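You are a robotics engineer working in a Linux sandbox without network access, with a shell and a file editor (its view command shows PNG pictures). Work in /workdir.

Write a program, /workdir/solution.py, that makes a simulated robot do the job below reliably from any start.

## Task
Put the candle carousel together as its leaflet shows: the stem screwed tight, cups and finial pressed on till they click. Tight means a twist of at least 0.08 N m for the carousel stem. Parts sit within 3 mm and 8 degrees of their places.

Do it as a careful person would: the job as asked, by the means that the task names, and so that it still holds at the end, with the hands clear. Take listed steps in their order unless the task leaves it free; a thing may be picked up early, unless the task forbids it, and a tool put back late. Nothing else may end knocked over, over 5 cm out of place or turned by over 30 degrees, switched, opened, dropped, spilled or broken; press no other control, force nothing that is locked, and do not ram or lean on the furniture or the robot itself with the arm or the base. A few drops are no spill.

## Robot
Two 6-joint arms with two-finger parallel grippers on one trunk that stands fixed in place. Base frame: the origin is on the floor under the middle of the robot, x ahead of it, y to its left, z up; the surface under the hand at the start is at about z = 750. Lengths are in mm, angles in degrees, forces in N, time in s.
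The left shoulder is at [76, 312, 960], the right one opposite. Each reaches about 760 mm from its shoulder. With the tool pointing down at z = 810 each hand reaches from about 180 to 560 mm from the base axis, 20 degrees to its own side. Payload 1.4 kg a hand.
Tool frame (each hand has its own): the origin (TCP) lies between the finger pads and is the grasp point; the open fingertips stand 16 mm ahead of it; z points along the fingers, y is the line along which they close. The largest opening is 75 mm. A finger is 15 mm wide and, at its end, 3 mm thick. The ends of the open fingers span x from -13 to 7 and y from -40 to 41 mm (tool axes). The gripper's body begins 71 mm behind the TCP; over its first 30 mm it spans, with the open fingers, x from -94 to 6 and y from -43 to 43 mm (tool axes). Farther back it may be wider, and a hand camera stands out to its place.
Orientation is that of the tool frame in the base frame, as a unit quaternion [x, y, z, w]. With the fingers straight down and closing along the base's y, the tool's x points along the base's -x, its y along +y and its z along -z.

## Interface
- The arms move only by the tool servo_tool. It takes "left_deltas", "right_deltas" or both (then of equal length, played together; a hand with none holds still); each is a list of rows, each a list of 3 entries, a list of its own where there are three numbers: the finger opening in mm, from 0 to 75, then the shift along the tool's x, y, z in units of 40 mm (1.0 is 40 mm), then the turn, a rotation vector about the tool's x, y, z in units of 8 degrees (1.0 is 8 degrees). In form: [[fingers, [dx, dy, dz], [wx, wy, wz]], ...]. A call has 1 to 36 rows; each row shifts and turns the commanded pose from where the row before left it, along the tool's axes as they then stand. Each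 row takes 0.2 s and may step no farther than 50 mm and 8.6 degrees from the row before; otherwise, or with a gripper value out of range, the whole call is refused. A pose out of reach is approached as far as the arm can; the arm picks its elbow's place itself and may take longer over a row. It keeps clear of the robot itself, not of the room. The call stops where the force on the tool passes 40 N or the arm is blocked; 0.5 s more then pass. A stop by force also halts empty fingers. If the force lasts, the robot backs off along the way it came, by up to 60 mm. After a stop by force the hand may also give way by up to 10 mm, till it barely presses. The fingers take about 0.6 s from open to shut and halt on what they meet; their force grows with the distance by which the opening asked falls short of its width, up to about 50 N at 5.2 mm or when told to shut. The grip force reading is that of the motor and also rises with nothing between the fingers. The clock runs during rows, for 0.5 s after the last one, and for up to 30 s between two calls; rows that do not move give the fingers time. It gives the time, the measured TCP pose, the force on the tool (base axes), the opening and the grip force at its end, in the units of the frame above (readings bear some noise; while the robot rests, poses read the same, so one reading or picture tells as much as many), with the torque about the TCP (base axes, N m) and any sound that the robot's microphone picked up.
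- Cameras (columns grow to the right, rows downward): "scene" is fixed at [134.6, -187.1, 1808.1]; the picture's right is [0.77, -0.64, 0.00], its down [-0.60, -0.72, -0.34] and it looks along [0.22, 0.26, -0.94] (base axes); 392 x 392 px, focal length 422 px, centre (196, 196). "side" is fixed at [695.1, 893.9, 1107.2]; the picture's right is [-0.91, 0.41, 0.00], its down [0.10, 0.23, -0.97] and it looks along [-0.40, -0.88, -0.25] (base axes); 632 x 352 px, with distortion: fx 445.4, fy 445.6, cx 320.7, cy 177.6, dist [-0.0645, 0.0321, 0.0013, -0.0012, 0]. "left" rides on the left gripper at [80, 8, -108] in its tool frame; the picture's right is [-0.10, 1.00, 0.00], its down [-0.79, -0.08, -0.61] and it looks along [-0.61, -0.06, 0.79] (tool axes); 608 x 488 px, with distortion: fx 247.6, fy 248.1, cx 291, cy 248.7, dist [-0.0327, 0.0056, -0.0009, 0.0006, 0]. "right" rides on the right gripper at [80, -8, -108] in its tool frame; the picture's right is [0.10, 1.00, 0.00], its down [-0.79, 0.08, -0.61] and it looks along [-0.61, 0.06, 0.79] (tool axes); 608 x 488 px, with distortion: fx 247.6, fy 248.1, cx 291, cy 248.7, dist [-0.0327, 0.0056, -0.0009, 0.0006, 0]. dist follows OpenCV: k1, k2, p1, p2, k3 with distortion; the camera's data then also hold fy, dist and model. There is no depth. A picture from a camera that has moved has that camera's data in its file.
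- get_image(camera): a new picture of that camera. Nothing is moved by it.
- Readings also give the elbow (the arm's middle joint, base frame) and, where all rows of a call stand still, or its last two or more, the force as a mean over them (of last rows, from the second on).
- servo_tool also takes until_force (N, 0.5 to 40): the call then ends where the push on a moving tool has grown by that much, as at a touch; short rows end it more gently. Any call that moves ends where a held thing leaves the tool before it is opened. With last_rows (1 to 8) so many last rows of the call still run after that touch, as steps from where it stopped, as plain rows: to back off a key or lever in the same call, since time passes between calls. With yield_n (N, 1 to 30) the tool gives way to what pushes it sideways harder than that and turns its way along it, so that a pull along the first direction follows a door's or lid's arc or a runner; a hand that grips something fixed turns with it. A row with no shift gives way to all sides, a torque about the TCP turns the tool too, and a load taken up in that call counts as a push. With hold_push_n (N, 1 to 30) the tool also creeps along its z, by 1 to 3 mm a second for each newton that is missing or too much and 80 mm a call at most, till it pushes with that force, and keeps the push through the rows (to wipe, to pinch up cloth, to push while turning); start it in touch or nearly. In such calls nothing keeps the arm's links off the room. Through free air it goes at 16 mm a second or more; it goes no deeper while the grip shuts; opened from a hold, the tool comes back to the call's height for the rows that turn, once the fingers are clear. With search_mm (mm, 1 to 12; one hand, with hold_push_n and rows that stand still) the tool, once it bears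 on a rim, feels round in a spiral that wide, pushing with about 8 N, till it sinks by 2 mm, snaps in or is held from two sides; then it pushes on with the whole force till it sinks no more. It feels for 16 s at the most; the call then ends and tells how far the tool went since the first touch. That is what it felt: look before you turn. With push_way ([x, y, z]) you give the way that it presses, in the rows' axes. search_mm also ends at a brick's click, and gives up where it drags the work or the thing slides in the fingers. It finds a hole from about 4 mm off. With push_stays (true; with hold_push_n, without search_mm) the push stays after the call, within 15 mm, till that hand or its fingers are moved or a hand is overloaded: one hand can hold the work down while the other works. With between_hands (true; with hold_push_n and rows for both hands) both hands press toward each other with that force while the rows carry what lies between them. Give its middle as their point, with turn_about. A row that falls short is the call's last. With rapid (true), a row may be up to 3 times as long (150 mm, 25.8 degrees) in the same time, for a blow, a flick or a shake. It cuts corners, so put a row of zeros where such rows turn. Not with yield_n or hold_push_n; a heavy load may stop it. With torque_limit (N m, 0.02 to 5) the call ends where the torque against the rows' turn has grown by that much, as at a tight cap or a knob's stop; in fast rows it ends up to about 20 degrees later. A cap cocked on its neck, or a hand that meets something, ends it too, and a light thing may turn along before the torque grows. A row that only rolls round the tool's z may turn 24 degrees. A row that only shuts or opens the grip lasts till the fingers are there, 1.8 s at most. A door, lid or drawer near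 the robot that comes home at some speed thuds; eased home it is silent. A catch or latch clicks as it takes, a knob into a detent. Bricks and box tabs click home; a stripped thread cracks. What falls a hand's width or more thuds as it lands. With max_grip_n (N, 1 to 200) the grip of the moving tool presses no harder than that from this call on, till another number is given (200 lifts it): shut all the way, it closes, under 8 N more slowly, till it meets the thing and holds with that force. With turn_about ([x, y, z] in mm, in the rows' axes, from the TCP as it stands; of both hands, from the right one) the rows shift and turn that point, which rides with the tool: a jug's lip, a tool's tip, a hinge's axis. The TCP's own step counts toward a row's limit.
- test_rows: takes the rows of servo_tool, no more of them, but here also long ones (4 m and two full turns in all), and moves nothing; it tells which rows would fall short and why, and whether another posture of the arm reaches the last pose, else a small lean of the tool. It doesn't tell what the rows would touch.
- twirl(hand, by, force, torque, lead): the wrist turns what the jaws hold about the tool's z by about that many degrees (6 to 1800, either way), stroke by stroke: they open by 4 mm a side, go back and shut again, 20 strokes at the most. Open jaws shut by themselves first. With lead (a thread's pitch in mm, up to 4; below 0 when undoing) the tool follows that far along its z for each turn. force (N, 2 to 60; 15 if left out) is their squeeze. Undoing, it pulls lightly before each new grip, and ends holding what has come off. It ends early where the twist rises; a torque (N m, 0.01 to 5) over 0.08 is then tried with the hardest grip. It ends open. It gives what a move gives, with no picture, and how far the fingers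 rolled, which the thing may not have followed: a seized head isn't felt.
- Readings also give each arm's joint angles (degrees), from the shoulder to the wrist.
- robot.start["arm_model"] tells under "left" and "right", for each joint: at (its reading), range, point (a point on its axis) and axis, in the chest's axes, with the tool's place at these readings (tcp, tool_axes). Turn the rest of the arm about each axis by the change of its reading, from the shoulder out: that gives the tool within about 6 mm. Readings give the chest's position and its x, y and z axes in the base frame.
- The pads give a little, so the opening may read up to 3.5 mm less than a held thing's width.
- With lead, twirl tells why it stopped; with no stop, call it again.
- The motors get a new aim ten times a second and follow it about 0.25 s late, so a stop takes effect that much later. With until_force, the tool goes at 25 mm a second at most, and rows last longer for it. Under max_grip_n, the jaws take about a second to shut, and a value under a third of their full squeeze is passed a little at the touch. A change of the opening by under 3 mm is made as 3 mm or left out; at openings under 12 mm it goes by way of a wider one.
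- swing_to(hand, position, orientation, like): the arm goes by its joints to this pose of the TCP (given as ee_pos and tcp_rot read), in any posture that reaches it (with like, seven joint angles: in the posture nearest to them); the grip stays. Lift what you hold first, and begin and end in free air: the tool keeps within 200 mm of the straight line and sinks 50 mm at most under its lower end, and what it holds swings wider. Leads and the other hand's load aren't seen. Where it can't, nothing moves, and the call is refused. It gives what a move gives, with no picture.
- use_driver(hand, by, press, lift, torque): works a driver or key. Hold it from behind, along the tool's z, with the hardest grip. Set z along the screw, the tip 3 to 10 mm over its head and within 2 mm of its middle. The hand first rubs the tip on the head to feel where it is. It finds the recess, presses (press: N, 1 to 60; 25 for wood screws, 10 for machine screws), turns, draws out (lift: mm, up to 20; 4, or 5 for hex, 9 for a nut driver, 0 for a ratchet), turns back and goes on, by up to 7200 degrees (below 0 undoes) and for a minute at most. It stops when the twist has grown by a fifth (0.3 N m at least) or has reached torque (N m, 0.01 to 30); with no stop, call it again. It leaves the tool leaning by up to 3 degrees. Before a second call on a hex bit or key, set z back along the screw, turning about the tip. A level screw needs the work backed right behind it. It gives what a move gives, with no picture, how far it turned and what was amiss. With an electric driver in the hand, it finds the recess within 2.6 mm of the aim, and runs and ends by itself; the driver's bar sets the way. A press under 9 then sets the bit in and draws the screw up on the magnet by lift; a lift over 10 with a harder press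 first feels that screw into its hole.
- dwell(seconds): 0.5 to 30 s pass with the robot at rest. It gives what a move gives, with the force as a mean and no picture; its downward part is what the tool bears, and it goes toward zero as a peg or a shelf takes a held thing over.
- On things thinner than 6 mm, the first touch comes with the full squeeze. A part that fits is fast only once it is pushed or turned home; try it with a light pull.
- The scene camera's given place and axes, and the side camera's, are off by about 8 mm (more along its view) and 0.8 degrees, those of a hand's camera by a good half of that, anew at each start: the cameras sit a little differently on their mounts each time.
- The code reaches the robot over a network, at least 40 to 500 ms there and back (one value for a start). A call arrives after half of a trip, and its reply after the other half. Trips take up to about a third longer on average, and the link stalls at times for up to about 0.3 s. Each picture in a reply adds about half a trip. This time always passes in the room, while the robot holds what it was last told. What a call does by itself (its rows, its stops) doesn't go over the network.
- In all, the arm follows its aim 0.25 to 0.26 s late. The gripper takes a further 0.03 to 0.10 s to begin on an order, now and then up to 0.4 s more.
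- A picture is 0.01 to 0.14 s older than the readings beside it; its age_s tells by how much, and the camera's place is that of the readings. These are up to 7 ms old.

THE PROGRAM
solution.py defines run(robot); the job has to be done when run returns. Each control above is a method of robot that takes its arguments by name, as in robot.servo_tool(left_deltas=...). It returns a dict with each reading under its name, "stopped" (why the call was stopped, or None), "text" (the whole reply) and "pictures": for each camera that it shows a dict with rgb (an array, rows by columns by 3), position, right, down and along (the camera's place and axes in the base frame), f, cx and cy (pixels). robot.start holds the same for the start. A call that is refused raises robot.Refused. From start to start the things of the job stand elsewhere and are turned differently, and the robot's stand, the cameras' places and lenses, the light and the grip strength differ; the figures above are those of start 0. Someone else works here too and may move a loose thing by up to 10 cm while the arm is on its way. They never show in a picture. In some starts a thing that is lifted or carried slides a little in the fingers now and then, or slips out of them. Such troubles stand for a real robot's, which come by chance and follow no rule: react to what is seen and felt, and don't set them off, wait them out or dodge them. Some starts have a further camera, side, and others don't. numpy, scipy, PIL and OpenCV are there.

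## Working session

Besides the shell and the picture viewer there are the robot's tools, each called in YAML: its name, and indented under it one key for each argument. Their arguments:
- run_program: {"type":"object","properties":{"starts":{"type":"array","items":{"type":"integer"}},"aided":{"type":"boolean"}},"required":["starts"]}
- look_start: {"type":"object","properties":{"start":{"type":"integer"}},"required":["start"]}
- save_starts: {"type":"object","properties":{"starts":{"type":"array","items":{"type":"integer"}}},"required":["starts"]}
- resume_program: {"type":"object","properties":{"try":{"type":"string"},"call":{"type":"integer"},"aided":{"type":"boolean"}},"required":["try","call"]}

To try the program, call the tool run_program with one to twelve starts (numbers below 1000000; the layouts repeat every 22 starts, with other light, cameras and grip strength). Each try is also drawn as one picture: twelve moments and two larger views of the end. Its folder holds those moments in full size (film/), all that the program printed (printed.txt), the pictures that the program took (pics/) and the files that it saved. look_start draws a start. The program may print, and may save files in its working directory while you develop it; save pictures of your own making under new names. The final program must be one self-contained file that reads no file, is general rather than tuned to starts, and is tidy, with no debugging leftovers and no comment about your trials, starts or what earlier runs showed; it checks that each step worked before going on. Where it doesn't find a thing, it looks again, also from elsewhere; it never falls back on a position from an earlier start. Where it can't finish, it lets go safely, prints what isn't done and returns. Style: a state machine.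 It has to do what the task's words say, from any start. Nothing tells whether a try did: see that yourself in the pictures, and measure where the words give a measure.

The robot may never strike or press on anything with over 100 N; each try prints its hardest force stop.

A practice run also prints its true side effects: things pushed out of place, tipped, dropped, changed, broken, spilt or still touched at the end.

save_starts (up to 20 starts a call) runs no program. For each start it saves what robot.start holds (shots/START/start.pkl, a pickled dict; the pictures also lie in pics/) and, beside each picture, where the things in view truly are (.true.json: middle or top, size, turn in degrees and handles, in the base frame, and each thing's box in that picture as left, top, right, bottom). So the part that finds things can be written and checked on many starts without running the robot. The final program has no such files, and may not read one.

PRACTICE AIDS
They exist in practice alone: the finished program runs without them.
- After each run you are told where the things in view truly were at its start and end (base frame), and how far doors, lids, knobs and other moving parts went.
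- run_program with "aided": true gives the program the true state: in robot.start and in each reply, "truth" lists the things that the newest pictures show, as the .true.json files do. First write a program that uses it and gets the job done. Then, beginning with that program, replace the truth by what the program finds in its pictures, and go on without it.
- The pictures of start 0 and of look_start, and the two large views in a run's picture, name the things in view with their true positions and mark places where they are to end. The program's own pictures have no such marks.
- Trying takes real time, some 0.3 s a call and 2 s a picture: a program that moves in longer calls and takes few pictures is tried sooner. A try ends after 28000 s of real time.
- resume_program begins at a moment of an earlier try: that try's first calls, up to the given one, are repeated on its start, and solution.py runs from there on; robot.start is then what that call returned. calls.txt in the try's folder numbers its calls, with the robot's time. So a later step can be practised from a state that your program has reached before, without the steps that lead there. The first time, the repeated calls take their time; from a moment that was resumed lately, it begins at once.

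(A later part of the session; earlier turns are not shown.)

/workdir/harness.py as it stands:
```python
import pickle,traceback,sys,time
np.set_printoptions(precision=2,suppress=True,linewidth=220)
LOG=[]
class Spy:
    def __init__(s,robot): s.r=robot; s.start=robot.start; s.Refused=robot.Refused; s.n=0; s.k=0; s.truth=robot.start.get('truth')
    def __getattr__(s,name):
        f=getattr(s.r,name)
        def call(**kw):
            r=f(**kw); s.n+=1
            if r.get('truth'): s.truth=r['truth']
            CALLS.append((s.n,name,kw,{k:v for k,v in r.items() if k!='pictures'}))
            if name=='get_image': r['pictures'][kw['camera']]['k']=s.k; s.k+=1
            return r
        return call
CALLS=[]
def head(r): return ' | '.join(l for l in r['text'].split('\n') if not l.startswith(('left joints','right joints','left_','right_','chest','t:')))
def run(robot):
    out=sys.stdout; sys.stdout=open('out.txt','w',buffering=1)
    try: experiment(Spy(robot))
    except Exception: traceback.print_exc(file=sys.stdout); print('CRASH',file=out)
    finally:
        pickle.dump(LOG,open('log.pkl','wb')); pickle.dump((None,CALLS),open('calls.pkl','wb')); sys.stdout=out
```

run_program:
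  starts: [0,2,5,8,10,12,15,17,19,20]
  aided: true

```text
start 0: the program ran to its end; ended at 83 s after 28 calls; force stops 0; side effects: none; picture: runs/029_start0/film.png
truly, at the start (base frame, mm): carousel plinth middle [484.0, 50.0, 766.0], turned -90.0 degrees; carousel candle middle [422.0, 325.0, 798.0], turned 90.0 degrees; carousel candle middle [512.0, 325.0, 798.0], turned 90.0 degrees; carousel candle middle [422.0, 375.0, 798.0], turned 90.0 degrees; carousel candle middle [512.0, 375.0, 798.0], turned 90.0 degrees; wooden fir tree middle [331.0, -255.0, 763.0], turned -90.0 degrees; wooden fir tree middle [427.0, -225.0, 795.0], turned -90.0 degrees; vane wheel middle [467.0, -145.0, 776.0], turned -90.0 degrees; candle cup middle [403.0, 188.0, 780.0], turned 44.0 degrees; candle cup middle [507.0, 210.0, 780.0], turned 90.0 degrees; candle cup middle [427.0, 270.0, 780.0], turned 90.0 degrees; candle cup middle [507.0, 270.0, 780.0], turned 90.0 degrees; carousel stem middle [427.0, -275.0, 836.0], turned -90.0 degrees; finial middle [586.0, -259.0, 758.0], turned 179.0 degrees; blue gym shorts middle [370.0, 748.0, 785.0], its own corners (two of the hem, then the upper outer ends) [[401.0, 791.0, 755.0], [303.0, 771.0, 755.0], [304.0, 809.0, 774.0], [380.0, 858.0, 756.0]], the middle of its top edge [284.0, 746.0, 807.0], 21% lying open; candle board middle [467.0, 295.0, 767.0], turned 0.0 degrees
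truly, at the end (base frame, mm): carousel plinth middle [484.0, 50.0, 766.0], turned -90.0 degrees; carousel candle middle [422.0, 325.0, 798.0], turned 90.0 degrees; carousel candle middle [512.0, 325.0, 798.0], turned 90.0 degrees; carousel candle middle [422.0, 375.0, 798.0], turned 90.0 degrees; carousel candle middle [512.0, 375.0, 798.0], turned 90.0 degrees; wooden fir tree middle [331.0, -255.0, 763.0], turned -90.0 degrees; wooden fir tree middle [427.0, -225.0, 795.0], turned -90.0 degrees; vane wheel middle [467.0, -145.0, 776.0], turned -90.0 degrees; candle cup middle [403.0, 188.0, 780.0], turned 44.0 degrees; candle cup middle [507.0, 210.0, 780.0], turned 90.0 degrees; candle cup middle [427.0, 270.0, 780.0], turned 90.0 degrees; candle cup middle [507.0, 270.0, 780.0], turned 90.0 degrees; carousel stem middle [427.0, -275.0, 836.0], turned -90.0 degrees; finial middle [586.0, -259.0, 758.0], turned 179.0 degrees; candle board middle [467.0, 295.0, 767.0], turned 0.0 degrees; trimmings board middle [467.0, -195.0, 762.0], turned -180.0 degrees

start 2: the program ran to its end; ended at 84 s after 28 calls; force stops 0; side effects: none; picture: runs/029_start2/film.png
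truly, at the start (base frame, mm): carousel plinth middle [484.0, 50.0, 766.0], turned -90.0 degrees; carousel candle middle [422.0, 325.0, 798.0], turned 90.0 degrees; carousel candle middle [512.0, 325.0, 798.0], turned 90.0 degrees; carousel candle middle [422.0, 375.0, 798.0], turned 90.0 degrees; carousel candle middle [512.0, 375.0, 798.0], turned 90.0 degrees; wooden fir tree middle [507.0, -275.0, 795.0], turned -90.0 degrees; wooden fir tree middle [427.0, -225.0, 795.0], turned -90.0 degrees; vane wheel middle [467.0, -145.0, 776.0], turned -90.0 degrees; candle cup middle [429.0, 161.0, 765.0], turned 57.0 degrees; candle cup middle [492.0, 191.0, 780.0], turned 171.0 degrees; candle cup middle [427.0, 270.0, 780.0], turned 90.0 degrees; candle cup middle [507.0, 270.0, 780.0], turned 90.0 degrees; carousel stem middle [427.0, -275.0, 836.0], turned -90.0 degrees; finial middle [371.0, -253.0, 758.0], turned 169.0 degrees; trimmings board middle [467.0, -195.0, 762.0], turned -180.0 degrees; candle board middle [467.0, 295.0, 767.0], turned 0.0 degrees
truly, at the end (base frame, mm): carousel plinth middle [484.0, 50.0, 766.0], turned -90.0 degrees; carousel candle middle [422.0, 325.0, 798.0], turned 90.0 degrees; carousel candle middle [512.0, 325.0, 798.0], turned 90.0 degrees; carousel candle middle [422.0, 375.0, 798.0], turned 90.0 degrees; carousel candle middle [512.0, 375.0, 798.0], turned 90.0 degrees; wooden fir tree middle [507.0, -275.0, 795.0], turned -90.0 degrees; wooden fir tree middle [427.0, -225.0, 795.0], turned -90.0 degrees; vane wheel middle [467.0, -145.0, 776.0], turned -90.0 degrees; candle cup middle [429.0, 161.0, 765.0], turned 57.0 degrees; candle cup middle [492.0, 191.0, 780.0], turned 171.0 degrees; candle cup middle [427.0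, 270.0, 780.0], turned 90.0 degrees; candle cup middle [507.0, 270.0, 780.0], turned 90.0 degrees; carousel stem middle [427.0, -275.0, 836.0], turned -90.0 degrees; finial middle [371.0, -253.0, 758.0], turned 169.0 degrees; candle board middle [467.0, 295.0, 767.0], turned 0.0 degrees; trimmings board middle [467.0, -195.0, 762.0], turned -180.0 degrees

start 5: the program ran to its end; ended at 81 s after 28 calls; force stops 0; side effects: none; picture: runs/029_start5/film.png
truly, at the start (base frame, mm): carousel plinth middle [484.0, 100.0, 766.0], turned -90.0 degrees; carousel candle middle [428.0, 375.0, 798.0], turned 88.0 degrees; carousel candle middle [518.0, 372.0, 798.0], turned 88.0 degrees; carousel candle middle [429.0, 425.0, 798.0], turned 88.0 degrees; carousel candle middle [519.0, 422.0, 798.0], turned 88.0 degrees; wooden fir tree middle [522.0, -169.0, 795.0], turned -98.0 degrees; wooden fir tree middle [427.0, -175.0, 795.0], turned -90.0 degrees; vane wheel middle [467.0, -77.0, 776.0], turned -14.0 degrees; candle cup middle [404.0, 242.0, 780.0], turned 67.0 degrees; candle cup middle [476.0, 218.0, 766.0], turned 9.0 degrees; candle cup middle [400.0, 309.0, 780.0], turned -176.0 degrees; candle cup middle [486.0, 328.0, 780.0], turned 130.0 degrees; carousel stem middle [427.0, -225.0, 836.0], turned -90.0 degrees; finial middle [465.0, -187.0, 774.0], turned 35.0 degrees; candle board middle [472.0, 344.0, 767.0], turned -2.0 degrees; trimmings board middle [467.0, -145.0, 762.0], turned -180.0 degrees
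truly, at the end (base frame, mm): carousel plinth middle [484.0, 100.0, 766.0], turned -90.0 degrees; carousel candle middle [428.0, 375.0, 798.0], turned 88.0 degrees; carousel candle middle [518.0, 372.0, 798.0], turned 88.0 degrees; carousel candle middle [429.0, 425.0, 798.0], turned 88.0 degrees; carousel candle middle [519.0, 422.0, 798.0], turned 88.0 degrees; wooden fir tree middle [522.0, -169.0, 795.0], turned -98.0 degrees; wooden fir tree middle [427.0, -175.0, 795.0], turned -90.0 degrees; vane wheel middle [467.0, -77.0, 776.0], turned -14.0 degrees; candle cup middle [404.0, 242.0, 780.0], turned 67.0 degrees; candle cup middle [476.0, 218.0, 766.0], turned 9.0 degrees; candle cup middle [400.0, 309.0, 780.0], turned -176.0 degrees; candle cup middle [486.0, 328.0, 780.0], turned 130.0 degrees; carousel stem middle [427.0, -225.0, 836.0], turned -90.0 degrees; finial middle [465.0, -187.0, 774.0], turned 35.0 degrees; candle board middle [472.0, 344.0, 767.0], turned -2.0 degrees; trimmings board middle [467.0, -145.0, 762.0], turned -180.0 degrees

start 8: the program ran to its end; ended at 80 s after 28 calls; force stops 0; side effects: none; picture: runs/029_start8/film.png
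truly, at the start (base frame, mm): carousel plinth middle [522.0, -52.0, 766.0], turned -83.0 degrees; carousel candle middle [422.0, 225.0, 798.0], turned 90.0 degrees; carousel candle middle [512.0, 225.0, 798.0], turned 90.0 degrees; carousel candle middle [422.0, 275.0, 798.0], turned 90.0 degrees; carousel candle middle [512.0, 275.0, 798.0], turned 90.0 degrees; wooden fir tree middle [536.0, -341.0, 795.0], turned -175.0 degrees; wooden fir tree middle [427.0, -325.0, 795.0], turned -90.0 degrees; vane wheel middle [431.0, -235.0, 776.0], turned 178.0 degrees; candle cup middle [418.0, 90.0, 780.0], turned 73.0 degrees; candle cup middle [480.0, 103.0, 780.0], turned -156.0 degrees; candle cup middle [427.0, 170.0, 780.0], turned 90.0 degrees; candle cup middle [507.0, 170.0, 780.0], turned 90.0 degrees; carousel stem middle [427.0, -375.0, 836.0], turned -90.0 degrees; finial middle [542.0, -249.0, 774.0], turned -144.0 degrees; blue gym shorts middle [370.0, 648.0, 785.0], its own corners (two of the hem, then the upper outer ends) [[401.0, 691.0, 755.0], [303.0, 671.0, 755.0], [304.0, 709.0, 774.0], [380.0, 758.0, 756.0]], the middle of its top edge [284.0, 646.0, 807.0], 21% lying open; shallow washing basket middle [360.0, 640.0, 772.0], turned 0.0 degrees
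truly, at the end (base frame, mm): carousel plinth middle [522.0, -52.0, 766.0], turned -83.0 degrees; carousel candle middle [422.0, 225.0, 798.0], turned 90.0 degrees; carousel candle middle [512.0, 225.0, 798.0], turned 90.0 degrees; carousel candle middle [422.0, 275.0, 798.0], turned 90.0 degrees; carousel candle middle [512.0, 275.0, 798.0], turned 90.0 degrees; wooden fir tree middle [536.0, -341.0, 795.0], turned -175.0 degrees; wooden fir tree middle [427.0, -325.0, 795.0], turned -90.0 degrees; vane wheel middle [431.0, -235.0, 776.0], turned 178.0 degrees; candle cup middle [418.0, 90.0, 780.0], turned 73.0 degrees; candle cup middle [480.0, 103.0, 780.0], turned -156.0 degrees; candle cup middle [427.0, 170.0, 780.0], turned 90.0 degrees; candle cup middle [507.0, 170.0, 780.0], turned 90.0 degrees; carousel stem middle [427.0, -375.0, 836.0], turned -90.0 degrees; finial middle [542.0, -249.0, 774.0], turned -144.0 degrees; trimmings board middle [467.0, -295.0, 762.0], turned -180.0 degrees; blue gym shorts middle [370.0, 648.0, 785.0], its own corners (two of the hem, then the upper outer ends) [[401.0, 691.0, 755.0], [303.0, 671.0, 755.0], [304.0, 709.0, 774.0], [380.0, 758.0, 756.0]], the middle of its top edge [284.0, 646.0, 807.0], 21% lying open

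start 10: the program ran to its end; ended at 86 s after 28 calls; force stops 0; side effects: none; picture: runs/029_start10/film.png
truly, at the start (base frame, mm): carousel plinth middle [463.0, 49.0, 766.0], turned 95.0 degrees; carousel candle middle [472.0, 325.0, 798.0], turned 90.0 degrees; carousel candle middle [562.0, 325.0, 798.0], turned 90.0 degrees; carousel candle middle [472.0, 375.0, 798.0], turned 90.0 degrees; carousel candle middle [562.0, 375.0, 798.0], turned 90.0 degrees; wooden fir tree middle [381.0, -205.0, 763.0], turned -85.0 degrees; wooden fir tree middle [384.0, -106.0, 763.0], turned 100.0 degrees; vane wheel middle [517.0, -145.0, 776.0], turned -90.0 degrees; candle cup middle [445.0, 244.0, 780.0], turned -169.0 degrees; candle cup middle [528.0, 216.0, 780.0], turned -146.0 degrees; candle cup middle [505.0, 278.0, 780.0], turned -120.0 degrees; candle cup middle [557.0, 270.0, 780.0], turned 90.0 degrees; carousel stem middle [477.0, -275.0, 836.0], turned -90.0 degrees; finial middle [557.0, -225.0, 781.0], turned -90.0 degrees; blue gym shorts middle [420.0, 748.0, 785.0], its own corners (two of the hem, then the upper outer ends) [[451.0, 791.0, 755.0], [353.0, 771.0, 755.0], [354.0, 809.0, 774.0], [430.0, 858.0, 756.0]], the middle of its top edge [334.0, 746.0, 807.0], 21% lying open; shallow washing basket middle [410.0, 740.0, 772.0], turned 0.0 degrees
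truly, at the end (base frame, mm): carousel plinth middle [463.0, 49.0, 766.0], turned 95.0 degrees; carousel candle middle [472.0, 325.0, 798.0], turned 90.0 degrees; carousel candle middle [562.0, 325.0, 798.0], turned 90.0 degrees; carousel candle middle [472.0, 375.0, 798.0], turned 90.0 degrees; carousel candle middle [562.0, 375.0, 798.0], turned 90.0 degrees; wooden fir tree middle [381.0, -205.0, 763.0], turned -85.0 degrees; wooden fir tree middle [384.0, -106.0, 763.0], turned 100.0 degrees; vane wheel middle [517.0, -145.0, 776.0], turned -90.0 degrees; candle cup middle [445.0, 244.0, 780.0], turned -169.0 degrees; candle cup middle [528.0, 216.0, 780.0], turned -146.0 degrees; candle cup middle [505.0, 278.0, 780.0], turned -120.0 degrees; candle cup middle [557.0, 270.0, 780.0], turned 90.0 degrees; carousel stem middle [477.0, -275.0, 836.0], turned -90.0 degrees; finial middle [557.0, -225.0, 781.0], turned -90.0 degrees; candle board middle [517.0, 295.0, 767.0], turned 0.0 degrees; trimmings board middle [517.0, -195.0, 762.0], turned -180.0 degrees

start 12: the program ran to its end; ended at 76 s after 27 calls; force stops 0; side effects: none; picture: runs/029_start12/film.png
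truly, at the start (base frame, mm): carousel plinth middle [553.0, -59.0, 766.0], turned -90.0 degrees; carousel candle middle [472.0, 225.0, 798.0], turned 90.0 degrees; carousel candle middle [562.0, 225.0, 798.0], turned 90.0 degrees; carousel candle middle [472.0, 275.0, 798.0], turned 90.0 degrees; carousel candle middle [562.0, 275.0, 798.0], turned 90.0 degrees; wooden fir tree middle [383.0, -210.0, 763.0], turned -86.0 degrees; wooden fir tree middle [396.0, -314.0, 763.0], turned -81.0 degrees; vane wheel middle [542.0, -243.0, 776.0], turned 2.0 degrees; candle cup middle [504.0, 61.0, 765.0], turned 173.0 degrees; candle cup middle [563.0, 117.0, 780.0], turned -95.0 degrees; candle cup middle [451.0, 182.0, 780.0], turned -51.0 degrees; candle cup middle [557.0, 170.0, 780.0], turned 90.0 degrees; carousel stem middle [477.0, -375.0, 836.0], turned -90.0 degrees; finial middle [603.0, -337.0, 758.0], turned -148.0 degrees; blue gym shorts middle [420.0, 648.0, 785.0], its own corners (two of the hem, then the upper outer ends) [[451.0, 691.0, 755.0], [353.0, 671.0, 755.0], [354.0, 709.0, 774.0], [430.0, 758.0, 756.0]], the middle of its top edge [334.0, 646.0, 807.0], 21% lying open; shallow washing basket middle [410.0, 640.0, 772.0], turned 0.0 degrees
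truly, at the end (base frame, mm): carousel plinth middle [553.0, -59.0, 766.0], turned -90.0 degrees; carousel candle middle [472.0, 225.0, 798.0], turned 90.0 degrees; carousel candle middle [562.0, 225.0, 798.0], turned 90.0 degrees; carousel candle middle [472.0, 275.0, 798.0], turned 90.0 degrees; carousel candle middle [562.0, 275.0, 798.0], turned 90.0 degrees; wooden fir tree middle [383.0, -210.0, 763.0], turned -86.0 degrees; wooden fir tree middle [396.0, -314.0, 763.0], turned -81.0 degrees; vane wheel middle [542.0, -243.0, 776.0], turned 2.0 degrees; candle cup middle [504.0, 61.0, 765.0], turned 173.0 degrees; candle cup middle [563.0, 117.0, 780.0], turned -95.0 degrees; candle cup middle [451.0, 182.0, 780.0], turned -51.0 degrees; candle cup middle [557.0, 170.0, 780.0], turned 90.0 degrees; carousel stem middle [477.0, -375.0, 836.0], turned -90.0 degrees; finial middle [603.0, -337.0, 758.0], turned -148.0 degrees; trimmings board middle [517.0, -295.0, 762.0], turned -180.0 degrees; blue gym shorts middle [420.0, 648.0, 785.0], its own corners (two of the hem, then the upper outer ends) [[451.0, 691.0, 755.0], [353.0, 671.0, 755.0], [354.0, 709.0, 774.0], [430.0, 758.0, 756.0]], the middle of its top edge [334.0, 646.0, 807.0], 21% lying open

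start 15: the program ran to its end; ended at 75 s after 28 calls; force stops 0; side effects: none; picture: runs/029_start15/film.png
truly, at the start (base frame, mm): carousel plinth middle [490.0, -50.0, 766.0], turned -90.0 degrees; carousel candle middle [472.0, 225.0, 798.0], turned 90.0 degrees; carousel candle middle [562.0, 225.0, 798.0], turned 90.0 degrees; carousel candle middle [472.0, 275.0, 798.0], turned 90.0 degrees; carousel candle middle [562.0, 275.0, 798.0], turned 90.0 degrees; wooden fir tree middle [654.0, -298.0, 763.0], turned 95.0 degrees; wooden fir tree middle [477.0, -325.0, 795.0], turned -90.0 degrees; vane wheel middle [517.0, -245.0, 776.0], turned -90.0 degrees; candle cup middle [493.0, 105.0, 780.0], turned -120.0 degrees; candle cup middle [557.0, 110.0, 780.0], turned 90.0 degrees; candle cup middle [477.0, 170.0, 780.0], turned 90.0 degrees; candle cup middle [557.0, 170.0, 780.0], turned 90.0 degrees; carousel stem middle [477.0, -375.0, 836.0], turned -90.0 degrees; finial middle [614.0, -288.0, 758.0], turned 35.0 degrees; blue gym shorts middle [420.0, 648.0, 785.0], its own corners (two of the hem, then the upper outer ends) [[451.0, 691.0, 755.0], [353.0, 671.0, 755.0], [354.0, 709.0, 774.0], [430.0, 758.0, 756.0]], the middle of its top edge [334.0, 646.0, 807.0], 21% lying open; shallow washing basket middle [410.0, 640.0, 772.0], turned 0.0 degrees
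truly, at the end (base frame, mm): carousel plinth middle [490.0, -50.0, 766.0], turned -90.0 degrees; carousel candle middle [472.0, 225.0, 798.0], turned 90.0 degrees; carousel candle middle [562.0, 225.0, 798.0], turned 90.0 degrees; carousel candle middle [472.0, 275.0, 798.0], turned 90.0 degrees; carousel candle middle [562.0, 275.0, 798.0], turned 90.0 degrees; wooden fir tree middle [654.0, -298.0, 763.0], turned 95.0 degrees; wooden fir tree middle [477.0, -325.0, 795.0], turned -90.0 degrees; vane wheel middle [517.0, -245.0, 776.0], turned -90.0 degrees; candle cup middle [493.0, 105.0, 780.0], turned -120.0 degrees; candle cup middle [557.0, 110.0, 780.0], turned 90.0 degrees; candle cup middle [477.0, 170.0, 780.0], turned 90.0 degrees; candle cup middle [557.0, 170.0, 780.0], turned 90.0 degrees; carousel stem middle [477.0, -375.0, 836.0], turned -90.0 degrees; finial middle [614.0, -288.0, 758.0], turned 35.0 degrees; trimmings board middle [517.0, -295.0, 762.0], turned -180.0 degrees; blue gym shorts middle [420.0, 648.0, 785.0], its own corners (two of the hem, then the upper outer ends) [[451.0, 691.0, 755.0], [353.0, 671.0, 755.0], [354.0, 709.0, 774.0], [430.0, 758.0, 756.0]], the middle of its top edge [334.0, 646.0, 807.0], 21% lying open

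start 17: the program ran to its end; ended at 69 s after 28 calls; force stops 0; side effects: none; picture: runs/029_start17/film.png
truly, at the start (base frame, mm): carousel plinth middle [554.0, -48.0, 766.0], turned -85.0 degrees; carousel candle middle [472.0, 225.0, 798.0], turned 90.0 degrees; carousel candle middle [562.0, 225.0, 798.0], turned 90.0 degrees; carousel candle middle [472.0, 275.0, 798.0], turned 90.0 degrees; carousel candle middle [562.0, 275.0, 798.0], turned 90.0 degrees; wooden fir tree middle [568.0, -370.0, 795.0], turned -60.0 degrees; wooden fir tree middle [477.0, -325.0, 795.0], turned -90.0 degrees; vane wheel middle [517.0, -245.0, 776.0], turned -90.0 degrees; candle cup middle [491.0, 172.0, 780.0], turned 77.0 degrees; candle cup middle [557.0, 110.0, 780.0], turned 90.0 degrees; candle cup middle [416.0, 155.0, 764.0], turned -155.0 degrees; candle cup middle [556.0, 180.0, 780.0], turned 136.0 degrees; carousel stem middle [477.0, -375.0, 836.0], turned -90.0 degrees; finial middle [516.0, -339.0, 774.0], turned -94.0 degrees; trimmings board middle [517.0, -295.0, 762.0], turned -180.0 degrees; blue gym shorts middle [420.0, 648.0, 785.0], its own corners (two of the hem, then the upper outer ends) [[451.0, 691.0, 755.0], [353.0, 671.0, 755.0], [354.0, 709.0, 774.0], [430.0, 758.0, 756.0]], the middle of its top edge [334.0, 646.0, 807.0], 21% lying open
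truly, at the end (base frame, mm): carousel plinth middle [554.0, -48.0, 766.0], turned -85.0 degrees; carousel candle middle [472.0, 225.0, 798.0], turned 90.0 degrees; carousel candle middle [562.0, 225.0, 798.0], turned 90.0 degrees; carousel candle middle [472.0, 275.0, 798.0], turned 90.0 degrees; carousel candle middle [562.0, 275.0, 798.0], turned 90.0 degrees; wooden fir tree middle [568.0, -370.0, 795.0], turned -60.0 degrees; wooden fir tree middle [477.0, -325.0, 795.0], turned -90.0 degrees; vane wheel middle [517.0, -245.0, 776.0], turned -90.0 degrees; candle cup middle [491.0, 172.0, 780.0], turned 77.0 degrees; candle cup middle [557.0, 110.0, 780.0], turned 90.0 degrees; candle cup middle [416.0, 155.0, 764.0], turned -155.0 degrees; candle cup middle [556.0, 180.0, 780.0], turned 136.0 degrees; carousel stem middle [477.0, -375.0, 836.0], turned -90.0 degrees; finial middle [516.0, -339.0, 774.0], turned -94.0 degrees; trimmings board middle [517.0, -295.0, 762.0], turned -180.0 degrees; blue gym shorts middle [420.0, 648.0, 785.0], its own corners (two of the hem, then the upper outer ends) [[451.0, 691.0, 755.0], [353.0, 671.0, 755.0], [354.0, 709.0, 774.0], [430.0, 758.0, 756.0]], the middle of its top edge [334.0, 646.0, 807.0], 21% lying open

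start 19: the program ran to its end; ended at 76 s after 27 calls; force stops 0; side effects: none; picture: runs/029_start19/film.png
truly, at the start (base frame, mm): carousel plinth middle [490.0, 116.0, 766.0], turned -167.0 degrees; carousel candle middle [467.0, 393.0, 798.0], turned 94.0 degrees; carousel candle middle [557.0, 399.0, 798.0], turned 94.0 degrees; carousel candle middle [464.0, 443.0, 798.0], turned 94.0 degrees; carousel candle middle [554.0, 449.0, 798.0], turned 94.0 degrees; wooden fir tree middle [530.0, -216.0, 795.0], turned -143.0 degrees; wooden fir tree middle [477.0, -175.0, 795.0], turned -90.0 degrees; vane wheel middle [517.0, -95.0, 776.0], turned -90.0 degrees; candle cup middle [474.0, 260.0, 780.0], turned 13.0 degrees; candle cup middle [505.0, 329.0, 780.0], turned 103.0 degrees; candle cup middle [453.0, 341.0, 780.0], turned 96.0 degrees; candle cup middle [555.0, 344.0, 780.0], turned 94.0 degrees; carousel stem middle [477.0, -225.0, 836.0], turned -90.0 degrees; finial middle [583.0, -191.0, 774.0], turned 39.0 degrees; candle board middle [514.0, 366.0, 767.0], turned 4.0 degrees; trimmings board middle [517.0, -145.0, 762.0], turned -180.0 degrees
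truly, at the end (base frame, mm): carousel plinth middle [490.0, 116.0, 766.0], turned -167.0 degrees; carousel candle middle [467.0, 393.0, 798.0], turned 94.0 degrees; carousel candle middle [557.0, 399.0, 798.0], turned 94.0 degrees; carousel candle middle [464.0, 443.0, 798.0], turned 94.0 degrees; carousel candle middle [554.0, 449.0, 798.0], turned 94.0 degrees; wooden fir tree middle [530.0, -216.0, 795.0], turned -143.0 degrees; wooden fir tree middle [477.0, -175.0, 795.0], turned -90.0 degrees; vane wheel middle [517.0, -95.0, 776.0], turned -90.0 degrees; candle cup middle [474.0, 260.0, 780.0], turned 13.0 degrees; candle cup middle [505.0, 329.0, 780.0], turned 103.0 degrees; candle cup middle [453.0, 341.0, 780.0], turned 96.0 degrees; candle cup middle [555.0, 344.0, 780.0], turned 94.0 degrees; carousel stem middle [477.0, -225.0, 836.0], turned -90.0 degrees; finial middle [583.0, -191.0, 774.0], turned 39.0 degrees; candle board middle [514.0, 366.0, 767.0], turned 4.0 degrees; trimmings board middle [517.0, -145.0, 762.0], turned -180.0 degrees

start 20: the program ran to its end; ended at 78 s after 28 calls; force stops 0; side effects: none; picture: runs/029_start20/film.png
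truly, at the start (base frame, mm): carousel plinth middle [534.0, 0.0, 766.0], turned -90.0 degrees; carousel candle middle [472.0, 275.0, 798.0], turned 90.0 degrees; carousel candle middle [562.0, 275.0, 798.0], turned 90.0 degrees; carousel candle middle [472.0, 325.0, 798.0], turned 90.0 degrees; carousel candle middle [562.0, 325.0, 798.0], turned 90.0 degrees; wooden fir tree middle [557.0, -325.0, 795.0], turned -90.0 degrees; wooden fir tree middle [477.0, -275.0, 795.0], turned -90.0 degrees; vane wheel middle [472.0, -177.0, 776.0], turned -23.0 degrees; candle cup middle [477.0, 160.0, 780.0], turned 90.0 degrees; candle cup middle [540.0, 120.0, 766.0], turned -178.0 degrees; candle cup middle [507.0, 222.0, 780.0], turned 94.0 degrees; candle cup middle [557.0, 220.0, 780.0], turned 90.0 degrees; carousel stem middle [477.0, -325.0, 836.0], turned -90.0 degrees; finial middle [576.0, -272.0, 774.0], turned 106.0 degrees; blue gym shorts middle [420.0, 698.0, 785.0], its own corners (two of the hem, then the upper outer ends) [[451.0, 741.0, 755.0], [353.0, 721.0, 755.0], [354.0, 759.0, 774.0], [430.0, 808.0, 756.0]], the middle of its top edge [334.0, 696.0, 807.0], 21% lying open; shallow washing basket middle [410.0, 690.0, 772.0], turned 0.0 degrees
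truly, at the end (base frame, mm): carousel plinth middle [534.0, 0.0, 766.0], turned -90.0 degrees; carousel candle middle [472.0, 275.0, 798.0], turned 90.0 degrees; carousel candle middle [562.0, 275.0, 798.0], turned 90.0 degrees; carousel candle middle [472.0, 325.0, 798.0], turned 90.0 degrees; carousel candle middle [562.0, 325.0, 798.0], turned 90.0 degrees; wooden fir tree middle [557.0, -325.0, 795.0], turned -90.0 degrees; wooden fir tree middle [477.0, -275.0, 795.0], turned -90.0 degrees; vane wheel middle [472.0, -177.0, 776.0], turned -23.0 degrees; candle cup middle [477.0, 160.0, 780.0], turned 90.0 degrees; candle cup middle [540.0, 120.0, 766.0], turned -178.0 degrees; candle cup middle [507.0, 222.0, 780.0], turned 94.0 degrees; candle cup middle [557.0, 220.0, 780.0], turned 90.0 degrees; carousel stem middle [477.0, -325.0, 836.0], turned -90.0 degrees; finial middle [576.0, -272.0, 774.0], turned 106.0 degrees; candle board middle [517.0, 245.0, 767.0], turned 0.0 degrees; trimmings board middle [517.0, -245.0, 762.0], turned -180.0 degrees
```

```bash
cd /workdir; cat runs/029_start12/out.txt; for d in runs/029*; do echo $d $(awk '{for(i=4;i<=NF;i++) if($i ~ /\]$/){print $(i+1);break}}' $d/out.txt) $(tail -1 $d/out.txt); done
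```

```text
3 survey left [438.  65. 980.] None None
5 survey left [464.  99. 978.] None None
7 survey left [423.  12. 981.] None None
9 survey left [457. 387. 977.] None None
11 survey left [452. 310. 986.] 0.48 False
13 survey left [426. 170. 977.] None None
16 survey right [ 480. -108.  981.] 0.86 [ 10.5 -11.5 -15.5  -2.2   1.2   1.1]
18 survey right [476. -49. 980.] 0.88 [-5.3  3.  -0.7  0.   1.6  0.3]
20 survey right [ 572. -187.  972.] 0.78 [-2.6  4.8  1.8 -0.6 -0.3  0.2]
22 survey right [ 407. -282.  976.] None None
24 survey right [ 438. -364.  985.] None None
26 survey right [ 448. -405.  974.] 0.79 [-11.5   1.5  -3.2  -0.7   0.3   0.4]
cpu 7.891943847
runs/029_start0 0.85 0.84 0.85 0.78 0.8 None 0.68 0.79 0.73 None None None cpu 8.422226459
runs/029_start10 0.86 0.86 0.85 0.8 0.78 None 0.79 0.83 0.69 None 0.74 None cpu 6.668478217
runs/029_start12 None None None None 0.48 None 0.86 0.88 0.78 None None 0.79 cpu 7.891943847
runs/029_start15 0.85 0.88 0.83 None 0.75 None 0.86 0.85 None None 0.88 0.75 cpu 8.811246133
runs/029_start17 0.89 0.9 0.92 None None None 0.9 0.93 0.89 None None 0.81 cpu 7.176956727
runs/029_start19 0.81 0.79 0.81 0.76 None None 0.78 0.84 0.81 None 0.86 None cpu 6.176143863
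runs/029_start2 0.77 0.83 0.82 0.66 None None 0.82 0.83 0.72 None None None cpu 9.208913691
runs/029_start20 0.9 0.93 0.89 0.84 0.8 None 0.84 0.83 0.76 None 0.72 0.71 cpu 9.096230771
runs/029_start5 0.93 0.82 0.88 0.83 None None 0.92 0.88 0.87 None 0.84 None cpu 8.818578373
runs/029_start8 0.75 0.89 0.82 None None None 0.88 0.91 0.8 None 0.89 0.82 cpu 6.555715052
```

```bash
cd /workdir; ls; wc -l src/*; cat mk.sh; cat src/a_geom.py src/b_shapes.py
```

```text
aid.py
calls.py
core.py
dbg.py
drift.py
ed.py
fits.pkl
h_job_old.txt
harness.py
jlog.py
lg.py
lib0.py
mk.sh
mont.py
obs.pkl
off.py
pics
runs
shapefit.py
shots
solution.py
src
start0
t1.py
t10.py
t11.py
t12.py
t13.py
t14.py
t15.py
t16.py
t17.py
t18.py
t19.py
t2.py
t20.py
t21.py
t22.py
t23.py
t24.py
t25.py
t3.py
t30.py
t31.py
t4.py
t5.py
t6.py
t7.py
t8.py
t9.py
t9b.py
tab.py
v1.png
v2.png
vis0.py
x1.py
x2.py
x3.py
x4.py
x5.py
x6.py
x7.py
x8.py
x9.py
xlib.py
   96 src/a_geom.py
  197 src/b_shapes.py
  231 src/c_vision.py
  335 src/d_arm.py
   55 src/e_calib.py
  150 src/f_scene.py
  182 src/g_plan.py
   74 src/h_job.py
 1320 total
cat src/[a-y]_*.py > core.py
if [ -n "$1" ]; then cat core.py harness.py $@ > solution.py; fi
"""Puts the candle carousel together as its leaflet shows.

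Lengths are in mm, angles in degrees, poses are 4 x 4 matrices in the base frame.
"""
import collections
import functools
import heapq
import itertools

import cv2
import numpy as np
from scipy.spatial import ConvexHull
from scipy.spatial.distance import cdist
from scipy.spatial.transform import Rotation

# ---------------------------------------------------------------- geometry

X, Y, Z = np.eye(3)
ORIGIN = np.zeros(3)


def unit(v):
    v = np.asarray(v, float)
    return v / np.maximum(np.linalg.norm(v, axis=-1, keepdims=True), 1e-12)


def length(v):
    return float(np.linalg.norm(v))


def turn(rotvec):
    return cv2.Rodrigues(np.radians(np.asarray(rotvec, float)))[0]


def rotvec(matrix):
    return Rotation.from_matrix(matrix).as_rotvec(degrees=True)


def pose(position=(0, 0, 0), axes=None):
    out = np.eye(4)
    out[:3, 3] = position
    if axes is not None:
        out[:3, :3] = axes
    return out


def inverse(a):
    return pose(-a[:3, :3].T @ a[:3, 3], a[:3, :3].T)


def apply(a, points):
    return np.asarray(points, float) @ a[:3, :3].T + a[:3, 3]


def shifted(a, by):
    return pose(a[:3, 3] + by, a[:3, :3])


def nudged(a, twist):
    """The pose shifted by twist[:3] and turned about its own origin by twist[3:]."""
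    return pose(a[:3, 3] + twist[:3], turn(twist[3:]) @ a[:3, :3])


def twist_between(a, b):
    return np.r_[b[:3, 3] - a[:3, 3], rotvec(b[:3, :3] @ a[:3, :3].T)]


def angle_between(a, b):
    return float(np.degrees(np.arccos(np.clip(unit(a) @ unit(b), -1, 1))))


def swing(a, b):
    """The least rotation that takes direction a to direction b."""
    normal = np.cross(a, b)
    if length(normal) < 1e-9:
        normal = np.cross(a, X if abs(unit(a)[0]) < 0.9 else Y)
    return turn(unit(normal) * angle_between(a, b))


def heading(degrees):
    return turn(Z * degrees) @ X


def bearing(v):
    return float(np.degrees(np.arctan2(v[1], v[0])))


def ring(centre, radius, heights=(0,)):
    return np.array([centre + radius * heading(a) + h * Z for a in range(0, 360, 45) for h in heights])


def tool_axes(yaw, tilt):
    """Fingers down, camera behind them as seen along yaw, fingertips leaning forward by tilt."""
    return turn(Z * yaw) @ turn(-Y * tilt) @ np.diag([-1.0, 1.0, -1.0])


# ---------------------------------------------------------------- the kit

class Shape:
    """A turned part: (radius, height) corners from the foot up, about its own z."""

    def __init__(self, name, colour, corners):
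        self.name, self.colour = name, colour
        corners = np.array(corners, float)
        self.profile = np.vstack([[0, corners[0, 1]], corners, [0, corners[-1, 1]]])
        self.radius, self.height = self.profile.max(axis=0)
        self.size = np.linalg.norm(self.profile, axis=1).max()
        step = np.diff(self.profile, axis=0)
        self.normals = unit(np.c_[step[:, 1], -step[:, 0]])
        rising = step[:, 1] > 1e-6
        self.low, self.high = self.profile[:-1][rising], self.profile[1:][rising]

    def points(self):
        """Points spread over the surface."""
        rings = np.vstack([np.linspace(p, q, int(length(q - p) / 6) + 2)[1:]
                           for p, q in zip(self.profile[:-1], self.profile[1:])])
        return np.array([r * heading(a) + h * Z for r, h in rings
                         for a in np.linspace(0, 360, int(r * 1.1) + 3, endpoint=False)])

    def depth(self, eye, rays):
        """How far each ray from eye (own frame) goes till it meets the part; inf if it misses."""
        rise = np.where(np.abs(rays[:, 2:]) < 1e-9, 1e-9, rays[:, 2:])
        ends = (self.low[:, 1] - eye[2]) / rise, (self.high[:, 1] - eye[2]) / rise
        near, far = np.maximum(np.minimum(*ends), 0), np.maximum(*ends)
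        slope = (self.high[:, 0] - self.low[:, 0]) / (self.high[:, 1] - self.low[:, 1])
        r0, r1 = self.low[:, 0] + slope * (eye[2] - self.low[:, 1]), slope * rise
        a = (rays[:, :2] ** 2).sum(axis=1, keepdims=True) - r1 ** 2
        b = rays[:, :2] @ eye[:2, None] - r0 * r1
        c = eye[:2] @ eye[:2] - r0 ** 2
        root = b * b - a * c
        entry = (-b - np.sqrt(np.maximum(root, 0))) / np.where(np.abs(a) < 1e-9, 1e-9, a)
        out = np.where((root > 0) & (entry > near) & (entry < far), entry, np.inf)
        return np.where((a * near * near + 2 * b * near + c < 0) & (far > near), near, out).min(axis=1)

    def outline(self, eye, spacing):
        """Points of the silhouette as seen from eye (own frame), and their outward normals."""
        away = max(length(eye[:2]), 1e-6)
        limbs, points, normals = [], [], []
        for p, q, n in zip(self.profile[:-1], self.profile[1:], self.normals):
            side = n[0] * p[0] - n[1] * (eye[2] - p[1])
            cosine = side / (n[0] * away) if n[0] > 1e-6 else np.sign(side)
            limbs.append(np.arccos(np.clip(cosine, -1, 1)))
            count = int(length(q - p) / spacing + 0.5)
            if abs(cosine) < 1 and count:
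                along = p + (q - p) * (np.arange(count)[:, None] + 0.5) / count
                points.append(np.c_[along, np.full(count, limbs[-1])])
                normals.append(np.tile(n, (count, 1)))
        for i, p in enumerate(self.profile[1:-1]):
            first, last = sorted(limbs[i:i + 2])
            count = int((last - first) * p[0] / spacing + 0.5)
            n, m = self.normals[i:i + 2]
            if count and n[0] * m[1] - n[1] * m[0] > 0:
                angles = first + (last - first) * (np.arange(count) + 0.5) / count
                points.append(np.c_[np.tile(p, (count, 1)), angles])
                across = unit(np.c_[np.full(count, p[1] - eye[2]), away * np.cos(angles) - p[0]])
                normals.append(across * np.sign(across @ (n + m))[:, None])
        if not points:
            return np.zeros((0, 3)), np.zeros((0, 3))
        points, normals = np.vstack(points), np.vstack(normals)
        angles = np.arctan2(eye[1], eye[0]) + np.r_[points[:, 2], -points[:, 2]]
        radial = np.c_[np.cos(angles), np.sin(angles)]
        points, normals = (np.c_[radial * v[:, :1], v[:, 1]]
                           for v in (np.tile(points, (2, 1)), np.tile(normals, (2, 1))))
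        free = np.isinf(self.depth(eye, unit(points + 0.7 * normals - eye)))
        return points[free], normals[free]


class Blades:
    """The vane wheel's eight flat blades; corners are (radius, half width) along one of them."""

    colour = 'brass'

    def __init__(self, corners, height, pitch):
        self.half = np.array(corners, float)
        self.radius = self.size = self.half[:, 0].max()
        self.frames = [pose(Z * height, turn(Z * 45 * i) @ turn(X * pitch)) for i in range(8)]
        self.rim = np.vstack([self.half * [1, -1], self.half[-2::-1]]) @ np.eye(2, 3)
        edge = np.vstack([np.linspace(p, q, int(length(q - p) / 7) + 2) for p, q in zip(self.rim[:-1], self.rim[1:])])
        self.points = np.vstack([apply(frame, edge) for frame in self.frames])

    def depth(self, eye, rays):
        nearest = np.full(len(rays), np.inf)
        for frame in self.frames:
            start, way = apply(inverse(frame), eye), rays @ frame[:3, :3]
            t = -start[2] / np.where(np.abs(way[:, 2]) < 1e-9, 1e-9, way[:, 2])
            x, y = (start[:2] + t[:, None] * way[:, :2]).T
            hit = (t > 0) & (np.abs(y) < np.interp(x, *self.half.T, left=0, right=0))
            nearest = np.where(hit, np.minimum(nearest, t), nearest)
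        return nearest

    def outline(self, eye, spacing):
        points, normals = [], []
        for frame in self.frames:
            rim = apply(frame, self.rim)
            for p, q in zip(rim[:-1], rim[1:]):
                count = int(length(q - p) / spacing / 1.5) + 1
                points.append(p + (q - p) * (np.arange(count)[:, None] + 0.5) / count)
                normals.append(unit(np.cross(q - p, eye - points[-1])) * np.sign((eye - p) @ frame[:3, 2]))
        points, normals = np.vstack(points), np.vstack(normals)
        free = np.isinf(self.depth(eye, unit(points + 0.7 * normals - eye)))
        return points[free], normals[free]


TABLE_Z, BOARD_Z, PLINTH_Z = 750.0, 766.0, 770.0
PLINTH = Shape('plinth', 'walnut', [(92, -20), (92, -3), (89, 0)])
SCREW = Shape('screw', 'pin', [(3.05, 0), (3.05, 8.9), (2.45, 9.5)])
STUD = Shape('stud', 'pin', [(2.9, 0), (2.9, 5.7), (2.3, 6.3)])
DOWEL = Shape('dowel', 'pin', [(2.85, 0), (2.85, 12), (2.25, 12.6)])
STEM = Shape('stem', 'brass', [(10.9, 0), (10.9, 12), (3.9, 20), (3.9, 96), (11.6, 96), (11.6, 111)])
NEEDLE = Shape('needle', 'steel', [(2, 111), (2, 140), (1, 141)])
CUP = Shape('cup', 'brass', [(9.5, 0), (9.5, 10), (16, 11), (16, 12), (10, 12), (10, 28)])
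TREE = Shape('tree', 'green', [(12.8, 0), (12.8, 24), (8.8, 32.5), (10.7, 32.5), (5.5, 44), (7.7, 44), (0.3, 58)])
CANDLE = Shape('candle', 'red', [(6.3, 0), (6.3, 55), (3, 60)])
WHEEL = Shape('vane wheel', 'brass', [(7, 0), (7, 21)])
BLADES = Blades([(7, 2.2), (49.4, 11), (53.3, 0)], 7, 22)
FINIAL = Shape('finial', 'red', [(7.8, 0), (7.8, 15.3), (0.9, 30)])
STUD_PLACES = [68 * heading(a) for a in (45, 135, 225, 315)]
DOWEL_PLACES = [70 * Y, -70 * Y]


# ---------------------------------------------------------------- the hand

class Fingers:
    """The two fingers' outline as the hand's camera sees it, in the tool frame."""

    colour, radius = 'dark', 10
    EDGE = np.array([(6.3, 19.2, -42), (6.5, 13.2, -28), (6.5, 7.4, -14.5), (6.3, 2.8, 13), (4.9, 2, 15.7),
                     (4.5, 0.4, 15), (-5.3, 0.3, 14.2), (-12, 0.1, 6.4), (-34, 1, -21), (-48.5, 2.2, -35.5)])

    def __init__(self, width):
        self.edges = [(self.EDGE + Y * width / 2) * [1, side, 1] for side in (1, -1)]

    def outline(self, eye, spacing):
        points, normals = [], []
        for side, edge in zip((1, -1), self.edges):
            for p, q in zip(edge[:-1], edge[1:]):
                count = max(int(length(q - p) / spacing), 2)
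                points.append(p + (q - p) * (np.arange(count)[:, None] + 0.5) / count)
                normals.append(side * unit(np.cross(q - p, eye - points[-1])))
        return np.vstack(points), np.vstack(normals)


def box(xs, ys, zs):
    return np.array(list(itertools.product(xs, ys, zs)), float)


class Hand:
    """The gripper at one opening as convex pieces in the tool frame, with the part that it carries."""

    FINGER = [[(6.4, 16, 0, 2.5), (-6, 15, 0, 2.5), (-12, 6.5, 0, 4), (6.5, -15, 0, 7.5), (-29, -15, 0.5, 7.5)],
              [(6.5, -15, 0, 7.5), (-29, -15, 0.5, 7.5), (6.5, -56, 0, 26), (-56, -43, 2, 21), (-70, -56, 3, 26)]]

    def __init__(self, side, width, load=None):
        self.side, self.width = side, width
        pieces = [np.array([(x, sign * (width / 2 + y), z) for x, z, *ys in piece for y in ys])
                  for piece in self.FINGER for sign in (1, -1)]
        half, offset = max(45, width / 2 + 26), 8 if side == 'left' else -8
        pieces += [box((-96, 8), (-half, half), (-54, -101)), box((-78, -11), (-33, 33), (-101, -200)),
                   box((74, 116), (offset - 26, offset + 26), (-99, -144)), box((-15, 80), (-16, 16), (-114, -144))]
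        self.faces, points = [], [] if load is None else [load]
        for corners in pieces:
            hull = ConvexHull(corners)
            self.faces.append(np.unique(hull.equations.round(3), axis=0))
            for p, q in {tuple(sorted(pair)) for face in hull.simplices for pair in itertools.combinations(face, 2)}:
                points.append(np.linspace(corners[p], corners[q], int(length(corners[q] - corners[p]) / 12) + 2))
        self.points = np.unique(np.vstack(points).round(1), axis=0)
        if load is not None:
            ways = unit(np.delete(box((-1, 0, 1), (-1, 0, 1), (-1, 0, 1)), 13, axis=0))
            self.faces.append(np.c_[ways, -(load @ ways.T).max(axis=0)])
        self.planes = np.vstack(self.faces)
        self.firsts = np.cumsum([0] + [len(faces) for faces in self.faces[:-1]])

    def distance(self, points):
        """At least so far each point is from the hand; below zero inside it."""
        return np.maximum.reduceat(self.planes[:, :3] @ points.T + self.planes[:, 3:], self.firsts).min(axis=0)

    def hides(self, eye, points, margin):
        """Which points the gripper hides from eye."""
        hidden = np.zeros(len(points), bool)
        for f in self.faces[:8]:
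            gap, rate = f[:, :3] @ eye + f[:, 3] - margin, (points - eye) @ f[:, :3].T
            if gap.max() > 0:
                t = -gap / np.where(np.abs(rate) < 1e-9, 1e-9, rate)
                hidden |= np.where(rate < 0, t, 0).max(axis=1) < np.where(rate >= 0, t, 1).min(axis=1).clip(max=1)
        return hidden


@functools.lru_cache(maxsize=None)
def hand_at(side, width):
    return Hand(side, width)
```

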